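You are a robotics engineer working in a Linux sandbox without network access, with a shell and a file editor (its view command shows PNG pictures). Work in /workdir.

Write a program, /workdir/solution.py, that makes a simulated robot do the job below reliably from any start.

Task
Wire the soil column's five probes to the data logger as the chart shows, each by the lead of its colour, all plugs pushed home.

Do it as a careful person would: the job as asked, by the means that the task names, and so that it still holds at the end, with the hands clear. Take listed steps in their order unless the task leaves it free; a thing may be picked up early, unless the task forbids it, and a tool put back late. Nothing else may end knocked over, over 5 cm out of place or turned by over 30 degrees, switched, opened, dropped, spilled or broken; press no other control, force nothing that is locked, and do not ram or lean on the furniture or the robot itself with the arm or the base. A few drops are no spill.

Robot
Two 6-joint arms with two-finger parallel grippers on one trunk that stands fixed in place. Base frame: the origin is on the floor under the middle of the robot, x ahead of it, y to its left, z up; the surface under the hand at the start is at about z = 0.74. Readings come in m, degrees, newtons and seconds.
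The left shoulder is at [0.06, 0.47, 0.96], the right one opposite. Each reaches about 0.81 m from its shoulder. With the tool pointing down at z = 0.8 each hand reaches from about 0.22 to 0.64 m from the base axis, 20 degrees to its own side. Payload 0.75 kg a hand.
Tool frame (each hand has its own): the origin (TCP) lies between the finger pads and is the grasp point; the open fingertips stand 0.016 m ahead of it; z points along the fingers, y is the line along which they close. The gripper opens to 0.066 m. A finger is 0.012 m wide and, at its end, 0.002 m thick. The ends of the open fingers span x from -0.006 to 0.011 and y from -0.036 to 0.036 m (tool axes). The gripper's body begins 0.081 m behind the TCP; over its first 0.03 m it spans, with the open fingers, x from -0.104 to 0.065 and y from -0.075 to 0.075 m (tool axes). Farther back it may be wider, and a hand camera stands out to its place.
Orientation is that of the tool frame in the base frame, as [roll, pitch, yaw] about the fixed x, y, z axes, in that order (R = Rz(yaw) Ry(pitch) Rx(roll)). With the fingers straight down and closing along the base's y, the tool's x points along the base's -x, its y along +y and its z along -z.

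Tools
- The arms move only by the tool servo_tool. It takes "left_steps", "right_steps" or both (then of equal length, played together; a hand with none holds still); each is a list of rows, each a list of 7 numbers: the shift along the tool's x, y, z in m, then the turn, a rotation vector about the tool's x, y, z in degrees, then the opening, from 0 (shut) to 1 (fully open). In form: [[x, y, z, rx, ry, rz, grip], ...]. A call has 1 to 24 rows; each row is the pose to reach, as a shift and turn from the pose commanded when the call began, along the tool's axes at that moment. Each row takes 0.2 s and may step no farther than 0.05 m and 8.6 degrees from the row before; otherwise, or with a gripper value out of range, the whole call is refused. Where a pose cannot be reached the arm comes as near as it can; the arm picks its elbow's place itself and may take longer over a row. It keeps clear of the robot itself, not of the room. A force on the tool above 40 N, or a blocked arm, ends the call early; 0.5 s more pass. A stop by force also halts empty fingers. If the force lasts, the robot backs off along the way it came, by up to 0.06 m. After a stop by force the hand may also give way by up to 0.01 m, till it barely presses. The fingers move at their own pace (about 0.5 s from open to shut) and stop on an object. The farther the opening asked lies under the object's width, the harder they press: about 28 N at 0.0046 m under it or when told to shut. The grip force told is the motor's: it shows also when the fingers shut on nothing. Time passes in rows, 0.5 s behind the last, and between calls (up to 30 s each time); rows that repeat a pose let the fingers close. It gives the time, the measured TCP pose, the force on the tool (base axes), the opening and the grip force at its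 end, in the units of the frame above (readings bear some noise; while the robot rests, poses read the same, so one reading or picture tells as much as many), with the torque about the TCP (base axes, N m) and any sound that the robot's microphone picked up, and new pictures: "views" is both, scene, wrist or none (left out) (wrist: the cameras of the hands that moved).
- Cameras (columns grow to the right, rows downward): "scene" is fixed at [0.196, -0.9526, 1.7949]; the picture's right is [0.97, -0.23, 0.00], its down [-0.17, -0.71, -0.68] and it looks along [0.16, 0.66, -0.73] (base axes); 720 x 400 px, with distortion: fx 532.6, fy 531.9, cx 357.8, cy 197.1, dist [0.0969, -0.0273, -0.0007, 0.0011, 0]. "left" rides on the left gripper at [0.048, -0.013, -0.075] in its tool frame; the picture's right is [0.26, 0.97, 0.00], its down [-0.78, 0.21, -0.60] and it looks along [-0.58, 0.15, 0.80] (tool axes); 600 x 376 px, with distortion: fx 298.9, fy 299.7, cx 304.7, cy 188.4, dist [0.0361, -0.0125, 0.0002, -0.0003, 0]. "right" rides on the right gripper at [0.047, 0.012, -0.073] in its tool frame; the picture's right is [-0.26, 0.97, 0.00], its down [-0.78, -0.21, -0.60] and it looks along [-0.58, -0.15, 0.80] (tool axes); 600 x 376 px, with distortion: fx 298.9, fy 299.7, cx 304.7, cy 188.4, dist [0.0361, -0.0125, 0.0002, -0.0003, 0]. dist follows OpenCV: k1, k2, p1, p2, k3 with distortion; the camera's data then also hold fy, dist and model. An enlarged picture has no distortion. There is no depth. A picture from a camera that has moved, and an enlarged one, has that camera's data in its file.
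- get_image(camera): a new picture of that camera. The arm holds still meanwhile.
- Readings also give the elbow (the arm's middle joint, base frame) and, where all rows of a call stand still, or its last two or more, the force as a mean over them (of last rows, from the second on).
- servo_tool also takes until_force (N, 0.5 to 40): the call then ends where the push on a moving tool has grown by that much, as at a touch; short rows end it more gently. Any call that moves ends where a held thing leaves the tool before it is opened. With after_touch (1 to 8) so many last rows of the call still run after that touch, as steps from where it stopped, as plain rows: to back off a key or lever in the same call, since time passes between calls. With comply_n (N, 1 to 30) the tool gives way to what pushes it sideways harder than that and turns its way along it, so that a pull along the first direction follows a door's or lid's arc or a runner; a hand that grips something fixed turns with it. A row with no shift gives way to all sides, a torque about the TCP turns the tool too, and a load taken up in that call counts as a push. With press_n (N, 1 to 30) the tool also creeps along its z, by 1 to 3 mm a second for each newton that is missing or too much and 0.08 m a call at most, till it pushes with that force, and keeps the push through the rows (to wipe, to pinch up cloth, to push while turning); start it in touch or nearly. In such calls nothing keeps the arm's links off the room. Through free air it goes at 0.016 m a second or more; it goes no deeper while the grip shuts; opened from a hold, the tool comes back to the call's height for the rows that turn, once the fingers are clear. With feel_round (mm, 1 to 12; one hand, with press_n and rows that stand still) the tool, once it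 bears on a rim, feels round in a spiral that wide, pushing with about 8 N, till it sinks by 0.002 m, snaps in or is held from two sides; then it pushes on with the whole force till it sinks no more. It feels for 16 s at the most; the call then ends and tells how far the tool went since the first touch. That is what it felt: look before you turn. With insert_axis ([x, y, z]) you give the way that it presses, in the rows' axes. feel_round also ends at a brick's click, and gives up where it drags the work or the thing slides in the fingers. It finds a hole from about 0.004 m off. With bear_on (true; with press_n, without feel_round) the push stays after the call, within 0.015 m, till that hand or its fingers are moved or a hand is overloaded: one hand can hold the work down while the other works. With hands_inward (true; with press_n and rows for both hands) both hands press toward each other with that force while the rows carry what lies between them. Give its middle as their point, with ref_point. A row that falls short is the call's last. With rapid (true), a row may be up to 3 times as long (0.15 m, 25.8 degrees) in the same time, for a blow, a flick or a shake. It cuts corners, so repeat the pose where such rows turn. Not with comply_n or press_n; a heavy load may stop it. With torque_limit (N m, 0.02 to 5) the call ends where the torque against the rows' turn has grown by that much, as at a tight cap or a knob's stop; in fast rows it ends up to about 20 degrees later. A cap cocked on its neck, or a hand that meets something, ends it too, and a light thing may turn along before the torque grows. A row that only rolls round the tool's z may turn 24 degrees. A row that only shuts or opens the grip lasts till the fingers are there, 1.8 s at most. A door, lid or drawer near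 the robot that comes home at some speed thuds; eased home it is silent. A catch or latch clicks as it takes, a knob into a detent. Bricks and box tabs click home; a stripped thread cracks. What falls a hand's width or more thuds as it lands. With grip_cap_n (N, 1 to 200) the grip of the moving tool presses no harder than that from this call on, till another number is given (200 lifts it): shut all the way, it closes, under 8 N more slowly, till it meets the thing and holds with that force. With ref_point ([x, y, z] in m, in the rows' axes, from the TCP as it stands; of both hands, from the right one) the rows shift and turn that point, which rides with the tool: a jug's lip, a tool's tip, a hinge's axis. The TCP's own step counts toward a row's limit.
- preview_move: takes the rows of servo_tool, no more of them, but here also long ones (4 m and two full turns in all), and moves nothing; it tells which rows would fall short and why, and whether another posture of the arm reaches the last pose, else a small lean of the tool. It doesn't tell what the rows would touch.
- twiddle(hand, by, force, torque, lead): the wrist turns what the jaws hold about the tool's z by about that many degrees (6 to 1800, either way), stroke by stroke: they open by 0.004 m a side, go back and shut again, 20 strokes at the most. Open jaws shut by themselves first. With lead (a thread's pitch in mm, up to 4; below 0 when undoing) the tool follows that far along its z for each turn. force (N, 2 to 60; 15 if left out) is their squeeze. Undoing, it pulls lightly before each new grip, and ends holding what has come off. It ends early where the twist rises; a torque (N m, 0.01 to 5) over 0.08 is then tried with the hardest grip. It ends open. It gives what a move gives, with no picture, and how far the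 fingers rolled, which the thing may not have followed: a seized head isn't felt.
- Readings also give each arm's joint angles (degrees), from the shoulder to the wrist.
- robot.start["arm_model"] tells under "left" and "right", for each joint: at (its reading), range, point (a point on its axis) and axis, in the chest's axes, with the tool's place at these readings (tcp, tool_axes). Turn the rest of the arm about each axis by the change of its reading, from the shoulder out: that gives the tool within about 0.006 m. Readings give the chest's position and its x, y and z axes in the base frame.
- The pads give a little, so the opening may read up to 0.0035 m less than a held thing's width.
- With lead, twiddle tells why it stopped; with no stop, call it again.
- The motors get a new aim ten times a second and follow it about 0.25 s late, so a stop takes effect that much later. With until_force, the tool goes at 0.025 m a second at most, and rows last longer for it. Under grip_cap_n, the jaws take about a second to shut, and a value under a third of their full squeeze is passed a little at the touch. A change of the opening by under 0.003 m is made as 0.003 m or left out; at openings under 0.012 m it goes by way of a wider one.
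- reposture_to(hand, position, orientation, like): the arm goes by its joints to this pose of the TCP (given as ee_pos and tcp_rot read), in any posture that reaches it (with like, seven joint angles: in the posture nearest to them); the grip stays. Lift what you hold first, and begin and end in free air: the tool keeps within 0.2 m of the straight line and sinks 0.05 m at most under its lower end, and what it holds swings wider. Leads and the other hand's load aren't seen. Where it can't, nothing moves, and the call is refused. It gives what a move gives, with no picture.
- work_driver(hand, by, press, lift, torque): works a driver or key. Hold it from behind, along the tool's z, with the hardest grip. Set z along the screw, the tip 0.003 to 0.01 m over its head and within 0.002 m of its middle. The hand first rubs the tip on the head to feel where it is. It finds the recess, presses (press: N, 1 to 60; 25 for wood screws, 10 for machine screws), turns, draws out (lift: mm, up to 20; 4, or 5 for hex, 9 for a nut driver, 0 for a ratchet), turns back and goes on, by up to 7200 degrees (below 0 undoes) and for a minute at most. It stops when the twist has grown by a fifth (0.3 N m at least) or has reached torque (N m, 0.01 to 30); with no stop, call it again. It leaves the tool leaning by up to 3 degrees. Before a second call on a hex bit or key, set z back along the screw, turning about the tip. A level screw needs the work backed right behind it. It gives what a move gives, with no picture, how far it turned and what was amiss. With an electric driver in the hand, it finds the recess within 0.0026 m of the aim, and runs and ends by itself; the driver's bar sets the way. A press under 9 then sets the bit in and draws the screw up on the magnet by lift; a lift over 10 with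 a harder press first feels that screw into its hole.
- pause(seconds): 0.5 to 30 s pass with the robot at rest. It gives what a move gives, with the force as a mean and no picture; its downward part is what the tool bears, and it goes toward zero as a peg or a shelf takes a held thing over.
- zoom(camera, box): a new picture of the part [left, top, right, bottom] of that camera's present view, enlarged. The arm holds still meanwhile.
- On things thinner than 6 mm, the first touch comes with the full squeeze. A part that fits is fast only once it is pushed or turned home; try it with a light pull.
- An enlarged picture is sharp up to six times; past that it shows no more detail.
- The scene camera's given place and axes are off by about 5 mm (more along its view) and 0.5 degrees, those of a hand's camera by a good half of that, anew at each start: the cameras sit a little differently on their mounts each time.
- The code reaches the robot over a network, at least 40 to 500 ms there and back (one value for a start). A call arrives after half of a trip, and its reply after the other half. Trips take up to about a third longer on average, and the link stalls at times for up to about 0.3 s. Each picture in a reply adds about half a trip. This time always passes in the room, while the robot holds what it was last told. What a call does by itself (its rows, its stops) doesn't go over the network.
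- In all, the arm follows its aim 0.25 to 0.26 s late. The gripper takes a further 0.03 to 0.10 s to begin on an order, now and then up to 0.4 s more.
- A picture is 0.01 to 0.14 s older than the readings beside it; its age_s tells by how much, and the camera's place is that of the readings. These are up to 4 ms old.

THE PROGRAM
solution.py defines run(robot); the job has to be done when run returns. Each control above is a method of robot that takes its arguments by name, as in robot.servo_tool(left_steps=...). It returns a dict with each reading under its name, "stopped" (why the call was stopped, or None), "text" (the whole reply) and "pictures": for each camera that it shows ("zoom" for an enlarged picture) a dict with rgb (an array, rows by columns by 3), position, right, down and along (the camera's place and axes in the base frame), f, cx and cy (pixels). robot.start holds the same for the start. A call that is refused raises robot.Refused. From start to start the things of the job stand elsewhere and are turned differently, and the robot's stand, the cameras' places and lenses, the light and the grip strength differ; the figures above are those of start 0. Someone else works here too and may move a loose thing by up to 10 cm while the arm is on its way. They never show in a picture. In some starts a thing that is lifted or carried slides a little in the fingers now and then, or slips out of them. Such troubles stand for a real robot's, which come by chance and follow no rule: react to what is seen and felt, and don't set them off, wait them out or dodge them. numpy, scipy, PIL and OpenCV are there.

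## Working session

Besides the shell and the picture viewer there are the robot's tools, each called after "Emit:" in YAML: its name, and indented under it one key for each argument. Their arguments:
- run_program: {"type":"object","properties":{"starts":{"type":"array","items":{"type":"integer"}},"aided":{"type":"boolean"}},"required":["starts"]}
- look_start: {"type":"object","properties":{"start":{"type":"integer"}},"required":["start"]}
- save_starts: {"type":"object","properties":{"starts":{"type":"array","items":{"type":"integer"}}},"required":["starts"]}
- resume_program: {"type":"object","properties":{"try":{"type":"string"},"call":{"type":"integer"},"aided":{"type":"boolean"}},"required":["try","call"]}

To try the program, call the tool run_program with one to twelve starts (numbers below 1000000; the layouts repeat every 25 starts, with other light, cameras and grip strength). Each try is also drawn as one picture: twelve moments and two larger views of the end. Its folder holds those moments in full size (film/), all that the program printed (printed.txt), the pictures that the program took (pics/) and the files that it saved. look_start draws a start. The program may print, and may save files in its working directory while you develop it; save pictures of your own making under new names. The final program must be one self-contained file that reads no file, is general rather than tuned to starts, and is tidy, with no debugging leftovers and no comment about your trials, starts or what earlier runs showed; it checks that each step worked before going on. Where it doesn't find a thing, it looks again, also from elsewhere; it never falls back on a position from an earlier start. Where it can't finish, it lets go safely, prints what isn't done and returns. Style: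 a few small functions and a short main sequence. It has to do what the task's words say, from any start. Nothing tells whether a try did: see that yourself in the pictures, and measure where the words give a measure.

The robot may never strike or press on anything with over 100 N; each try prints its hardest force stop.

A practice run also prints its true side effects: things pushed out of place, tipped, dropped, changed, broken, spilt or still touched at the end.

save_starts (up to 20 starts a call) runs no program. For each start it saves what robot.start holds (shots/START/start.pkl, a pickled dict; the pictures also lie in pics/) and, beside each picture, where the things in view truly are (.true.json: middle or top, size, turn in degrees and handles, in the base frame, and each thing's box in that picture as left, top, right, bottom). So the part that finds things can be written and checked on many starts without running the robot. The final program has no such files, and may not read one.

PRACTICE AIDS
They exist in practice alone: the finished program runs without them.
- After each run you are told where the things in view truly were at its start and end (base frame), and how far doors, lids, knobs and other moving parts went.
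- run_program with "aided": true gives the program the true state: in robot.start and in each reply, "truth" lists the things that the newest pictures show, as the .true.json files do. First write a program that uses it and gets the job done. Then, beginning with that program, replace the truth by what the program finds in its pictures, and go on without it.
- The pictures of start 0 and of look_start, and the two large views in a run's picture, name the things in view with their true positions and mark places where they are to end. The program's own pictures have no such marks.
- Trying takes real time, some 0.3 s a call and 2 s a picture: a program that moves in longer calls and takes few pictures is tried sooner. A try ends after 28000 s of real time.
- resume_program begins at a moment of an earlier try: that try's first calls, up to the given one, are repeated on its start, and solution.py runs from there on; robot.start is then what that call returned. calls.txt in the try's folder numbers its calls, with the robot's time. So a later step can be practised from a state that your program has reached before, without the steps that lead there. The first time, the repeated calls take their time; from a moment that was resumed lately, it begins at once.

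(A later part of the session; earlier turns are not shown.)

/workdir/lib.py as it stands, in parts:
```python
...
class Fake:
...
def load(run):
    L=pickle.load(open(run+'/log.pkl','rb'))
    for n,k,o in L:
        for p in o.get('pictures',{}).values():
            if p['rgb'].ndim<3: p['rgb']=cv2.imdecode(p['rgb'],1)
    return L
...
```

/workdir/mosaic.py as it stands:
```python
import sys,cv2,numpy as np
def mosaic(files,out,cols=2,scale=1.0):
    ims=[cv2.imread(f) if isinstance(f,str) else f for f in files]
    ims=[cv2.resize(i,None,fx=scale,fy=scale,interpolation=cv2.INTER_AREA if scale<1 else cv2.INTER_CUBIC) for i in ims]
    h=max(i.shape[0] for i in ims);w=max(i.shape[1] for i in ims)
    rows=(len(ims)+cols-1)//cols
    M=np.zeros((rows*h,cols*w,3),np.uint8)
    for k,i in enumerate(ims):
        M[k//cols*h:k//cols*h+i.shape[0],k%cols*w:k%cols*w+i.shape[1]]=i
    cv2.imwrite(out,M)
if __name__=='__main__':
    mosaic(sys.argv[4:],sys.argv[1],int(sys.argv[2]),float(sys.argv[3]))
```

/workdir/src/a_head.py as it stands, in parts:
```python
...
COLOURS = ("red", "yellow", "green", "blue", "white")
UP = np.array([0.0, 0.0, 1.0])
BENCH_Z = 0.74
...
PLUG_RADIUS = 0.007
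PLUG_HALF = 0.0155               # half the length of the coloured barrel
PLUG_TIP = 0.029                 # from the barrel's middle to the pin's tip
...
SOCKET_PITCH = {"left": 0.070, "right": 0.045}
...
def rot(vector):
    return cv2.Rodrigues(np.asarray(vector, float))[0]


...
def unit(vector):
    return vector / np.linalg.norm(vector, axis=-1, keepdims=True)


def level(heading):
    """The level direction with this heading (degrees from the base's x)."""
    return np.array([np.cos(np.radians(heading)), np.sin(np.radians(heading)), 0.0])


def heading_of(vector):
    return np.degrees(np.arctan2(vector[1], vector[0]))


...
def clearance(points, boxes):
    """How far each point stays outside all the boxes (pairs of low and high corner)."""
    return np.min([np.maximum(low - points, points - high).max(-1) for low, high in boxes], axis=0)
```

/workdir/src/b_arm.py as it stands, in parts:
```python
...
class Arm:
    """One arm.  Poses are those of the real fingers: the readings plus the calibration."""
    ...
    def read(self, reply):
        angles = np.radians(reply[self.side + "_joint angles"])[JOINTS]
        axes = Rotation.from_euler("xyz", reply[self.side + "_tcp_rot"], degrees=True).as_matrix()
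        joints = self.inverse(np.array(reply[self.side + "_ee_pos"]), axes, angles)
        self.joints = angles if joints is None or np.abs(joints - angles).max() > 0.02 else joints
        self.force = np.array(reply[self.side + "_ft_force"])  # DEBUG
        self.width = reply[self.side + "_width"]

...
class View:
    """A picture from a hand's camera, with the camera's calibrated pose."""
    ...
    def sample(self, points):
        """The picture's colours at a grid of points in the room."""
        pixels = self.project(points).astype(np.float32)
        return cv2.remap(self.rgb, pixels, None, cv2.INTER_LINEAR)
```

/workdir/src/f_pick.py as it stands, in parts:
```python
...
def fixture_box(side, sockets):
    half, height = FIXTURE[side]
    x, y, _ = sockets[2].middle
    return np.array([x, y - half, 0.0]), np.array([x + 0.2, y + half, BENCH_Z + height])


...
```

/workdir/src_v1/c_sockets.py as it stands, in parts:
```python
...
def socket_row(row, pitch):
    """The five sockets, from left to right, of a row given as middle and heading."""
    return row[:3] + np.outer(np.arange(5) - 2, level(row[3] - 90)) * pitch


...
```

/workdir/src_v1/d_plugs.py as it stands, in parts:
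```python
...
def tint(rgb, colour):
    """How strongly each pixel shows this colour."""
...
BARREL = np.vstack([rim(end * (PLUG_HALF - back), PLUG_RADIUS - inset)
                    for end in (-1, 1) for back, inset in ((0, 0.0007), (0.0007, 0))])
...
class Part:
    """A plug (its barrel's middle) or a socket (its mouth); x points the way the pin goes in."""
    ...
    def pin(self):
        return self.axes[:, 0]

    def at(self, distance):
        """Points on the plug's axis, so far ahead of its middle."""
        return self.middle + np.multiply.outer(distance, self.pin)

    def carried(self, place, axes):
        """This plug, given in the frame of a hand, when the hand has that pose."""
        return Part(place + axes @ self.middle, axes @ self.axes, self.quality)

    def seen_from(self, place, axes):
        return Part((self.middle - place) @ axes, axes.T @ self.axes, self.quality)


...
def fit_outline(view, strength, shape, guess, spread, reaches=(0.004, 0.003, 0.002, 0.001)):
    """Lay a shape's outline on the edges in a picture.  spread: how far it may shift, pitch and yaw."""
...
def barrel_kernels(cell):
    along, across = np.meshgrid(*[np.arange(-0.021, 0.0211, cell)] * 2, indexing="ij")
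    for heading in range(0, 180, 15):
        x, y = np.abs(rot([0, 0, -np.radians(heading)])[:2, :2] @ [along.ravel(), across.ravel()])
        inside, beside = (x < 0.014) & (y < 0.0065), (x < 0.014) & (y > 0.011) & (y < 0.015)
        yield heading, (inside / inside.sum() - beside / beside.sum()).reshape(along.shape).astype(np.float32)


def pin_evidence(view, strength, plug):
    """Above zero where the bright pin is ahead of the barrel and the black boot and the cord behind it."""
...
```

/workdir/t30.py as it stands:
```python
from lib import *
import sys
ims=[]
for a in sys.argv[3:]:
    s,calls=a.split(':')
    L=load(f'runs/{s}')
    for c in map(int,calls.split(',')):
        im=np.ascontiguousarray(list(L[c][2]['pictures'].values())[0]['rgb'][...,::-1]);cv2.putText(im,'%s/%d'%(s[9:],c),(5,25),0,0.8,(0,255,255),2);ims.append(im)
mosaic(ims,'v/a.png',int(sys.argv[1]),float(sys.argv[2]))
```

View /workdir/v/a.png

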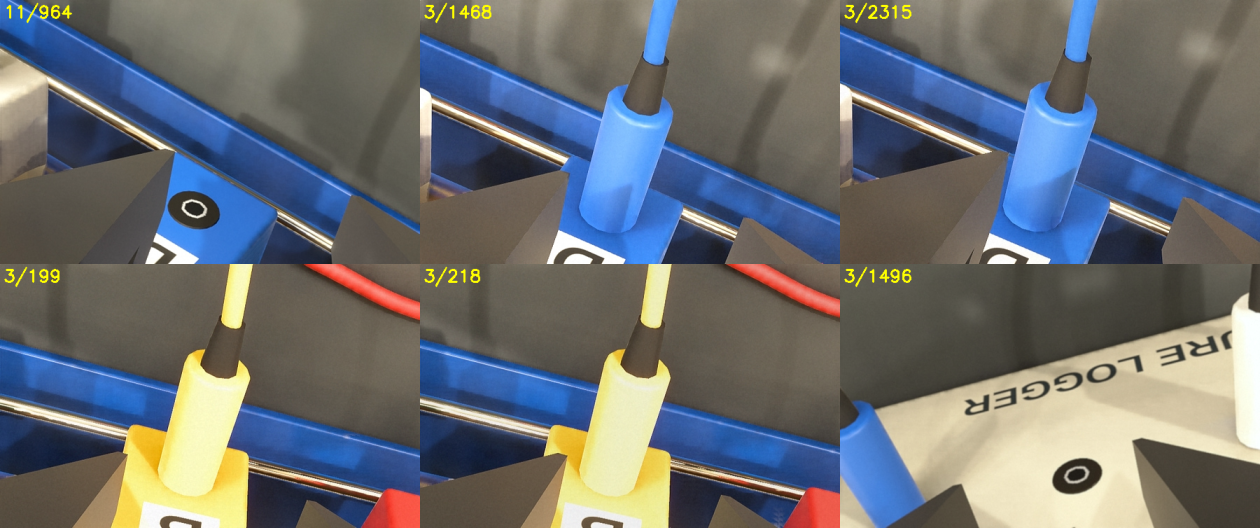

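```bash
cd /workdir && cat >> lib.py <<'E'
import re
def replay(run):
    """arms, sockets, log, lines of a recorded run"""
    L=load(run);lines=open(run+'/out.txt').read().split('\n');arms={};socks={}
    for l in lines:
        if ' cal ' in l:
            side=l.split()[0];a=[np.array(x.split(),float) for x in re.findall(r'\[([^\]]*)\]',l)[:4]]
            arm=Arm(Fake(L[0][2]),side);arm.errors=np.r_[np.radians(a[0]),a[1]/1000,np.radians(a[2])];arms[side]=arm
            S=[Part(p,rot([0,0,np.radians(a[3][3])])) for p in socket_row(a[3],SOCKET_PITCH[side])]
            socks[side]=dict(zip(COLOURS,S if side=='left' else [S[i] for i in (1,0,3,4,2)]))
    return arms,socks,L,lines
def view_at(arms,L,c):
    n,k,o=L[c];side=k['camera'];arm=arms[side]
    j=c
    while side+'_ee_pos' not in L[j][2]: j-=1
    arm.read(L[j][2]);return View(arm,list(o['pictures'].values())[0])
E
cat > t32.py <<'E'
from lib import *
def seat(view,colour,socket):
    behind=np.r_[np.arange(0.021,0.0405,0.0005),np.arange(0.0445,0.0495,0.0005)]
    pattern=((behind<2*PLUG_HALF)|(behind>0.043))*1.0
    gaps=np.arange(-0.004,0.013,0.0002)
    line=socket.at(-behind-gaps[:,None])+0.0044*UP
    best=[]
    for side in (-0.002,-0.001,0,0.001,0.002):
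        s=tint(view.sample(line+side*socket.axes[:,1]),colour)
        s=s-s.mean(1,keepdims=True)
        best.append(s@unit(pattern-pattern.mean())/(np.linalg.norm(s,axis=1)+30))
    best=np.max(best,0)
    return gaps[best.argmax()],best.max()
out=[]
for run in sorted(glob.glob('runs/019_*')):
    arms,socks,L,lines=replay(run)
    for l in lines:
        w=l.split()
        if w and w[0]=='seat':
            c=int(w[1]);v=view_at(arms,L,c);side=v.arm.side
            g,q=seat(v,w[2],socks[side][w[2]]);out.append((side,w[2],g*1000,q,run[9:],c))
for side in ('left','right'):
    for col in COLOURS:
        a=np.array([o[2:4] for o in out if o[:2]==(side,col) and o[3]>0.7])
        print(side,col,len(a),np.percentile(a[:,0],[0,50,100]).round(1),np.percentile(a[:,1],[0,50]).round(2))
print([(o[0],o[1],round(o[2],1),round(float(o[3]),2),o[4],o[5]) for o in out if o[3]<=0.7])
E
python3 t32.py
```

```text
left red 18 [-0.6 -0.2  0.2] [0.88 0.91]
left yellow 12 [-1.  -0.2  1. ] [0.74 0.82]
left green 18 [-1.  -0.4  1.2] [0.92 0.94]
left blue 16 [-0.6  0.   0.6] [0.77 0.91]
left white 18 [-0.6  0.   0.4] [0.73 0.95]
right red 18 [-0.6 -0.1  0.6] [0.88 0.94]
right yellow 14 [-0.6 -0.2  1. ] [0.71 0.91]
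right green 14 [-0.8 -0.3  0. ] [0.93 0.94]
right blue 18 [-0.6 -0.3  1. ] [0.91 0.92]
right white 18 [-0.8 -0.2  0.2] [0.95 0.96]
[('left', 'blue', np.float64(0.2), 0.58, 'start11', 964), ('left', 'yellow', np.float64(-0.2), 0.38, 'start12', 305), ('left', 'yellow', np.float64(0.6), 0.35, 'start12', 891), ('left', 'yellow', np.float64(0.4), 0.35, 'start3', 199), ('left', 'yellow', np.float64(-3.2), 0.29, 'start3', 218), ('right', 'yellow', np.float64(-0.4), 0.56, 'start3', 1068), ('left', 'yellow', np.float64(-3.0), 0.28, 'start3', 1477), ('right', 'green', np.float64(-2.0), 0.05, 'start3', 1496), ('right', 'yellow', np.float64(4.2), 0.39, 'start3', 1512), ('left', 'yellow', np.float64(-3.2), 0.33, 'start3', 1890), ('right', 'green', np.float64(2.8), 0.03, 'start3', 1912), ('right', 'yellow', np.float64(0.0), 0.43, 'start3', 1928), ('left', 'yellow', np.float64(-3.4), 0.31, 'start3', 2327), ('right', 'green', np.float64(-1.4), 0.03, 'start3', 2344), ('right', 'yellow', np.float64(0.2), 0.51, 'start3', 2362)]
```

```bash
cd /workdir && sed -i 's/s=tint(view.sample(line+side\*socket.axes\[:,1\]),colour)/s=view.sample(line+side*socket.axes[:,1]).max(2)*1.0/' t32.py && cat >> t32.py <<'E'
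C={}
for run in sorted(glob.glob('runs/019_*')):
    arms,socks,L,lines=replay(run)
    for i,l in enumerate(lines):
        w=l.split()
        if l.startswith('=='): col=w[2]
        if w and w[0]=='hover' and col in('white','yellow'):
            c=int(lines[i+1].split()[0])-1 if lines[i+1].split()[0].isdigit() else None
            if c is None: continue
            p=np.array(re.search(r'\[(.*?)\]',l)[1].split(),float);h=float(w[-2])
            for cc in (c,max(j for j in range(c) if L[j][0]=='get_image')):
                v=view_at(arms,L,cc);rgb=np.median(v.sample((p+np.outer(np.linspace(-0.01,0.01,9),level(h)))[None])[0],0)
                C.setdefault((run[9:],col),[]).append(round(float(rgb[2]/rgb[:2].min()),2))
for k in C: print(k,C[k])
E
python3 t32.py
```

```text
left red 18 [-0.6 -0.2  0.4] [0.94 0.95]
left yellow 19 [-1.  -0.2  1. ] [0.94 0.95]
left green 18 [-1.  -0.6  1. ] [0.92 0.93]
left blue 16 [-0.8 -0.1  0.4] [0.86 0.94]
left white 18 [-0.6  0.   0.4] [0.72 0.95]
right red 18 [-0.8 -0.2  0.4] [0.9  0.95]
right yellow 18 [-0.8 -0.2  0.8] [0.76 0.95]
right green 14 [-1.  -0.4  0. ] [0.91 0.91]
right blue 18 [-0.8 -0.4  1. ] [0.93 0.94]
right white 18 [-0.8  0.   0.2] [0.95 0.95]
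[('left', 'blue', np.float64(0.0), 0.64, 'start11', 964), ('right', 'green', np.float64(2.0), 0.63, 'start3', 1496), ('right', 'green', np.float64(1.0), 0.63, 'start3', 1912), ('right', 'green', np.float64(2.0), 0.62, 'start3', 2344)]
('start0', 'white') [0.87, 0.84, 0.89, 0.85]
('start0', 'yellow') [0.38, 0.32, 0.23, 0.22]
('start10', 'yellow') [0.16, 0.18, 0.19, 0.16, 0.15, 0.12, 0.13, 0.15]
('start10', 'white') [0.82, 0.83, 0.86, 0.84]
('start11', 'yellow') [0.4, 0.27, 0.37, 0.29]
('start11', 'white') [0.86, 0.86, 0.94, 0.88]
('start12', 'white') [0.98, 0.96, 1.0, 0.9]
('start12', 'yellow') [0.49, 0.25, 0.53, 0.55]
('start21', 'white') [0.99, 0.91, 0.85, 0.82]
('start21', 'yellow') [0.37, 0.23, 0.27, 0.21, 0.14, 0.13, 0.23, 0.15]
('start3', 'yellow') [0.52, 0.46, 0.48, 0.41]
('start3', 'white') [0.84, 0.84, 1.0, 0.91, 1.0, 0.92]
('start5', 'white') [0.86, 0.83, 0.9, 0.84]
('start5', 'yellow') [0.19, 0.3, 0.41, 0.31]
('start8', 'yellow') [0.26, 0.26, 0.31, 0.25]
('start8', 'white') [0.83, 0.86, 0.83, 0.84]
```

```bash
cd /workdir && grep -B9 -E "TROUBLE (593|648)" runs/019_start11/out.txt | cut -c1-130 | sed -e 's/  */ /g' | grep -v -E "^ [0-9]+ l to .*0\.98 "; grep -B6 -E "TROUBLE (606|687|768)" runs/019_start3/out.txt | grep -E "==|close|hover|plan"; grep -B6 -E "TROUBLE 594" runs/019_start12/out.txt | grep -E "==|close|hover|plan";  python3 - <<'E'
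import pickle
for s,rng in ((11,range(585,650)),(3,range(596,690)),(12,range(580,595))):
    L=pickle.load(open(f'/workdir/runs/019_start{s}/log.pkl','rb'))
    print(s,[i for i in rng if L[i][0]=='get_image'])
E
```

```text
 grip 0.0126 [0.0043 0. 0.0114] [-2.1 2.2 13.4]
 580 l to [0.4248 0.1966 0.843 ] err [-4.1 0.1 -8.6] [ 0.6 0.6 -0. ] F [ 5.9 -4.7 -2.9] w 0.0126 t 642.2 []
 roll -25
 581 l to [0.4966 0.1726 0.8533] err [-1.7 -0.5 0.7] [-0.2 0.1 -0.2] F [-4.4 2.2 1.3] w 0.0126 t 644.3 []
 582 l to [0.5016 0.1726 0.8283] err [0.3 0.1 1.3] [-0.1 0.3 -0.4] F [-5.8 3.3 1.6] w 0.0126 t 645.1 []
 held 589 [3.4 0.1 8.6] tilt 16.4 yaw -1.0 0.58
 590 l to [0.5363 0.172 0.8011] err [ 0.2 0.7 -1. ] [-0.3 0.2 -0.3] F [-7.7 3.9 1.4] w 0.0126 t 652.9 []
 held 593 [ 4.7 0.9 10.2] tilt 33.7 yaw 2.8 0.69
 socket [-0.6 0.2 0.1] 0.88
TROUBLE 593 the place is out of reach
--
 631 l to [0.3546 0.1349 0.8705] err [ 0.5 0. -4. ] [0.9 0.2 0.2] F [ 5.8 -6.9 -1.8] w 0.0657 t 704.0 []
 close []
 636 l to [0.3546 0.1353 0.88 ] err [0.4 0.3 0.1] F [ 0. 0.8 -5.4] w 0.0657 t 708.2 []
 637 l to [0.3609 0.2037 0.8702] err [ 0.5 -1.4 4. ] [-0.6 -0.4 -0. ] F [ 5.4 -5.2 -1. ] w 0.0657 t 711.2 []
 close [([0.418, 0.161, 0.747], 31, 0.77)]
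 plan (0, 0, 15, 0, 0.021)
 640 l to [0.416 0.1602 0.8678] err [-0.8 -1.4 3.5] [-0.4 -0.1 -0.2] F [-5.6 6.5 0.2] w 0.0208 t 716.3 []
 641 l to [0.416 0.1602 0.7928] err [ 0.5 -1.3 1.4] [-0.2 -0.3 -0.2] F [ 1. -1.8 2.4] w 0.0208 t 717.8 []
 hover [0.4179 0.1613 0.7459] 32.8 0.27
TROUBLE 648 the blue plug has moved
== left blue 591 [0.4633 0.1946 0.7471] 130 0.77
  close []
  close []
  close [([0.418, 0.226, 0.746], 137, 0.61)]
  plan (0, 0, 15, 5, 0.028)
  hover [0.4221 0.2256 0.746 ] 149.3 0.17
== left blue 754 [0.4491 0.2079 0.7462] 132 0.69
  close []
  close []
== right red 579 [ 0.4599 -0.34    0.7463] -85 0.95
  close []
  close []
11 [604, 608, 611, 615, 623, 626, 630, 635, 639, 648]
3 [598, 606, 613, 621, 628, 632, 640, 643, 650, 656, 661, 667, 672, 680, 687]
12 [587, 594]
```

```bash
cd /workdir && python3 t30.py 3 0.75 019_start11:635,639,648 019_start3:598,680,687 019_start12:587,594 019_start11:593; grep -A8 "TROUBLE 594" runs/019_start12/out.txt | grep -E "==" ; grep -E "== right red" -A2 runs/019_start12/out.txt | grep -v " to "
```

```text
== right yellow 604 [ 0.4119 -0.2722  0.7463] -130 1.0
== right red 579 [ 0.4599 -0.34    0.7463] -85 0.95
--
== right red 794 [ 0.4599 -0.3403  0.7462] -85 0.99
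```

View /workdir/v/a.png

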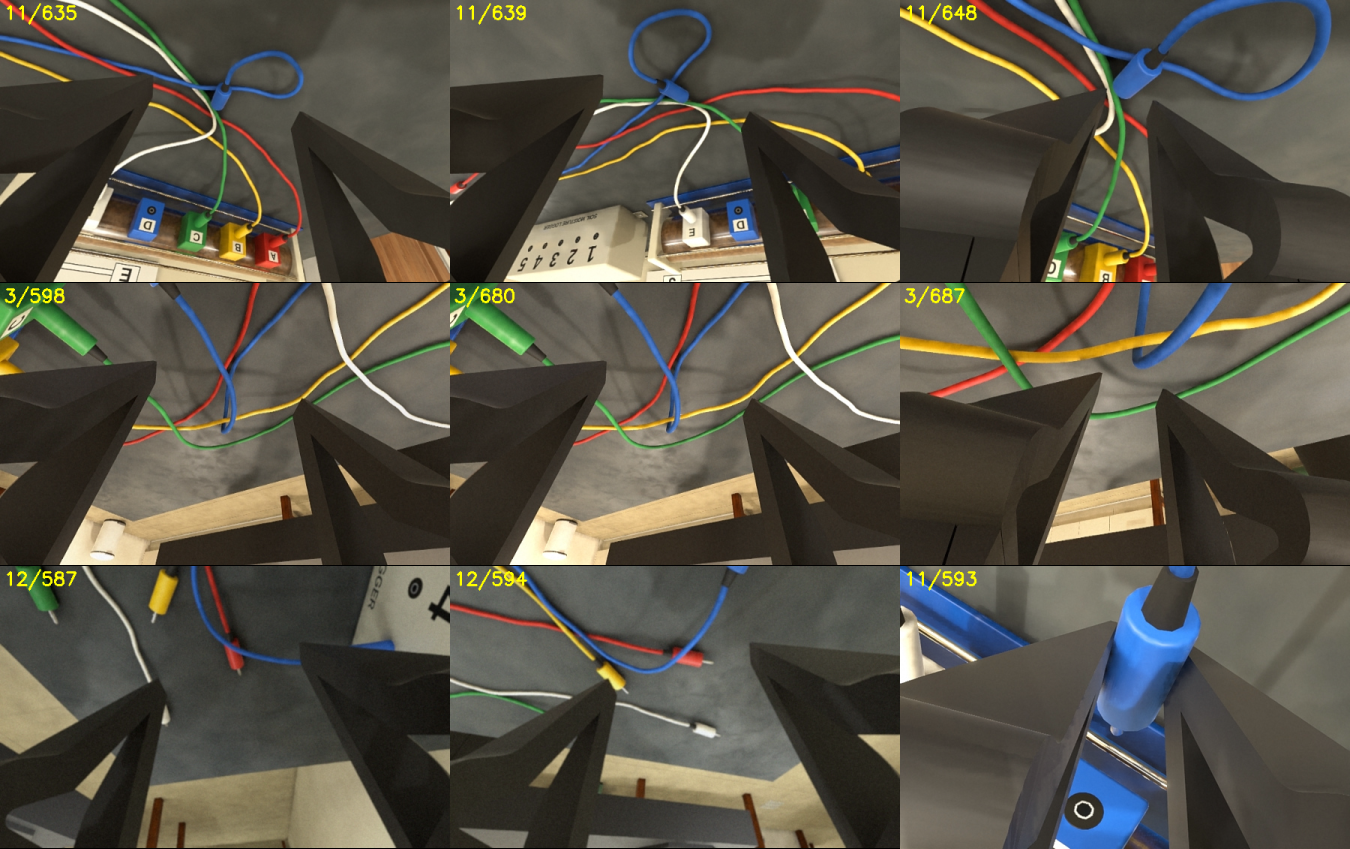

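```bash
cd /workdir && cat > t33.py <<'E'
from lib import *
def dbg(view,colour,boxes):
    cell = 0.0015
    xs, ys = np.arange(0.17, boxes[0][0][0] + 0.03, cell), view.place[1] + np.arange(-0.35, 0.35, cell)
    grid = np.stack(np.broadcast_arrays(xs[:, None], ys, BENCH_Z + PLUG_RADIUS), -1)
    top, strength = tint(view.sample(grid), colour), cv2.GaussianBlur(tint(view.rgb, colour), (0, 0), 0.6)
    headings, responses = zip(*[(heading, cv2.filter2D(top, -1, kernel)) for heading, kernel in barrel_kernels(cell)])
    best = np.max(responses, axis=0) * (unit(view.place - grid)[..., 2] > 0.5) * (clearance(grid, boxes) > -0.002)
    for _ in range(2):
        row, column = np.unravel_index(best.argmax(), best.shape);b=best[row,column]
        cv2.circle(best, (int(column), int(row)), int(0.022 / cell), 0, -1)
        heading = headings[np.argmax([response[row, column] for response in responses])]
        guess = Part(grid[row, column], rot([0, 0, np.radians(heading)]))
        for sp in ([0.02, 0.02, 0.002, 0.04, 0.4],[0.02, 0.02, 0.008, 0.15, 0.4]):
            plug = fit_outline(view, strength, BARREL, guess, sp)
            print('   ',round(b),guess.middle,heading,'->',plug.middle,round(heading_of(plug.pin)),plug.pin[2].round(2),round(plug.quality,2),round(pin_evidence(view,strength,plug),2))
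for run,col,calls in (('runs/019_start11','blue',(635,639,648)),('runs/019_start12','red',(587,594))):
    arms,socks,L,lines=replay(run)
    boxes=[fixture_box(s,sorted(socks[s].values(),key=lambda p:-p.middle[1])) for s in ('left','right')]
    for c in calls:
        v=view_at(arms,L,c);print(c,[(t['centre'],t['tilt']) for t in L[c][2]['truth'] if t['name']==col+' plug']);dbg(v,col,boxes)
E
python3 t33.py
```

```text
635 [([0.408, 0.158, 0.751], 68), ([0.529, -0.339, 0.747], 90)]
    62 [0.422  0.1666 0.747 ] 15 -> [0.4208 0.1659 0.747 ] 9 -0.0 0.55 1.26
    62 [0.422  0.1666 0.747 ] 15 -> [0.4194 0.1662 0.7447] 14 -0.3 0.83 0.81
    40 [0.377  0.2176 0.747 ] 165 -> [0.3749 0.2133 0.7472] 152 -0.0 0.33 0.08
    40 [0.377  0.2176 0.747 ] 165 -> [0.3734 0.2159 0.745 ] 163 0.16 0.38 0.09
639 [([0.408, 0.158, 0.751], 68), ([0.529, -0.339, 0.747], 90)]
    68 [0.4205 0.1626 0.747 ] 30 -> [0.4176 0.1612 0.7469] 31 -0.01 0.78 0.75
    68 [0.4205 0.1626 0.747 ] 30 -> [0.4212 0.1602 0.7426] 21 -0.29 0.83 0.76
    38 [ 0.4745 -0.0384  0.747 ] 105 -> [ 0.4793 -0.0479  0.7466] 102 0.01 0.38 -0.57
    38 [ 0.4745 -0.0384  0.747 ] 105 -> [ 0.4788 -0.0481  0.7433] 105 -0.11 0.3 -0.24
648 [([0.408, 0.158, 0.751], 68), ([0.529, -0.339, 0.747], 90)]
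    75 [0.422  0.1666 0.747 ] 15 -> [0.4199 0.1657 0.748 ] 6 -0.02 0.48 1.25
    75 [0.422  0.1666 0.747 ] 15 -> [0.4172 0.1649 0.7495] 16 -0.38 0.81 0.9
    41 [0.3695 0.2221 0.747 ] 165 -> [0.3687 0.2167 0.7477] 157 -0.01 0.2 0.22
    41 [0.3695 0.2221 0.747 ] 165 -> [0.3683 0.2286 0.7378] 150 -0.05 0.25 0.33
587 [([0.576, 0.32, 0.795], 90), ([0.468, -0.344, 0.747], 90)]
    75 [ 0.461 -0.344  0.747] 105 -> [ 0.4612 -0.3382  0.7465] 95 0.02 0.7 -1.12
    75 [ 0.461 -0.344  0.747] 105 -> [ 0.4612 -0.34    0.7449] 95 0.12 0.69 -1.12
    31 [ 0.4535 -0.2765  0.747 ] 105 -> [ 0.4536 -0.2776  0.7461] 119 -0.0 0.16 0.12
    31 [ 0.4535 -0.2765  0.747 ] 105 -> [ 0.4525 -0.2805  0.7335] 118 -0.07 0.19 0.14
594 [([0.576, 0.32, 0.795], 90), ([0.468, -0.344, 0.747], 90)]
    79 [ 0.4625 -0.3456  0.747 ] 105 -> [ 0.4639 -0.3494  0.7469] 97 -0.01 0.45 -0.76
    79 [ 0.4625 -0.3456  0.747 ] 105 -> [ 0.4631 -0.3482  0.7459] 98 -0.04 0.48 -0.91
    43 [ 0.449  -0.2031  0.747 ] 120 -> [ 0.4473 -0.2042  0.7467] 126 0.0 0.19 0.14
    43 [ 0.449  -0.2031  0.747 ] 120 -> [ 0.4441 -0.2019  0.7399] 128 -0.06 0.19 0.11
```

```bash
cd /workdir && cat > t34.py <<'E'
from lib import *
def tilt(p):return np.degrees(np.arctan2(p.pin[2],-p.pin[0]))
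rows=[]
for run in sorted(glob.glob('runs/019_*')):
    arms,socks,L,lines=replay(run);prev=None
    for l in lines:
        w=l.split()
        if l.startswith('=='): col=w[2];prev=None
        if w and w[0]=='tip': prev=None
        if w and w[0]=='held':
            c=int(w[1]);m=np.array(re.search(r'\[(.*?)\]',l)[1].split(),float)/1000;t,y,q=float(w[-4]),float(w[-2]),float(w[-1])
            pin=unit(np.array([-np.cos(np.radians(t)),np.radians(y),np.sin(np.radians(t))]));yy=unit(np.cross([0,0,-1.],pin));cur=Part(m,np.c_[pin,yy,np.cross(pin,yy)],q)
            if prev is not None:
                v=view_at(arms,L,c)
                k=fit_outline(v,cv2.GaussianBlur(tint(v.rgb,col),(0,0),0.8),BARREL,prev.carried(*v.hand),[0.0004]*3+[0.006]*2,(0.001,)).seen_from(*v.hand)
                d=np.linalg.norm((cur.at(PLUG_TIP)-prev.at(PLUG_TIP)))*1000
                rows.append((d,q-k.quality))
                if d>1.6 or q-k.quality>0.08: print(run[9:],c,v.arm.side[0],col,'tip moved %.1f tilt %.0f->%.0f  q %.2f->%.2f kept %.2f'%(d,tilt(prev),t,prev.quality,q,k.quality))
            prev=cur
r=np.array(rows);print(len(r),np.percentile(r[:,0],[50,90]),np.percentile(r[:,1],[10,50,90]))
E
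python3 t34.py
```

```text
start0 168 l blue tip moved 12.7 tilt 13->-4  q 0.61->0.53 kept 0.56
start10 798 r yellow tip moved 17.8 tilt 5->4  q 0.44->0.53 kept 0.45
start11 278 l blue tip moved 3.7 tilt 15->9  q 0.55->0.53 kept 0.53
start11 593 l blue tip moved 11.1 tilt 16->34  q 0.58->0.69 kept 0.52
start12 703 r white tip moved 3.1 tilt 15->10  q 0.48->0.44 kept 0.50
start21 722 r white tip moved 1.7 tilt 15->13  q 0.64->0.48 kept 0.50
start21 942 r yellow tip moved 2.9 tilt 12->14  q 0.69->0.69 kept 0.55
start3 1110 r white tip moved 3.5 tilt 15->10  q 0.58->0.44 kept 0.47
start3 1280 r white tip moved 1.8 tilt 13->12  q 0.55->0.45 kept 0.47
start3 1311 r white tip moved 2.3 tilt 14->11  q 0.47->0.44 kept 0.44
start5 628 r white tip moved 2.6 tilt 15->12  q 0.56->0.44 kept 0.45
start5 664 r white tip moved 2.4 tilt 10->14  q 0.47->0.50 kept 0.44
176 [0.4054 0.8681] [-0.0312 -0.0012  0.0288]
```

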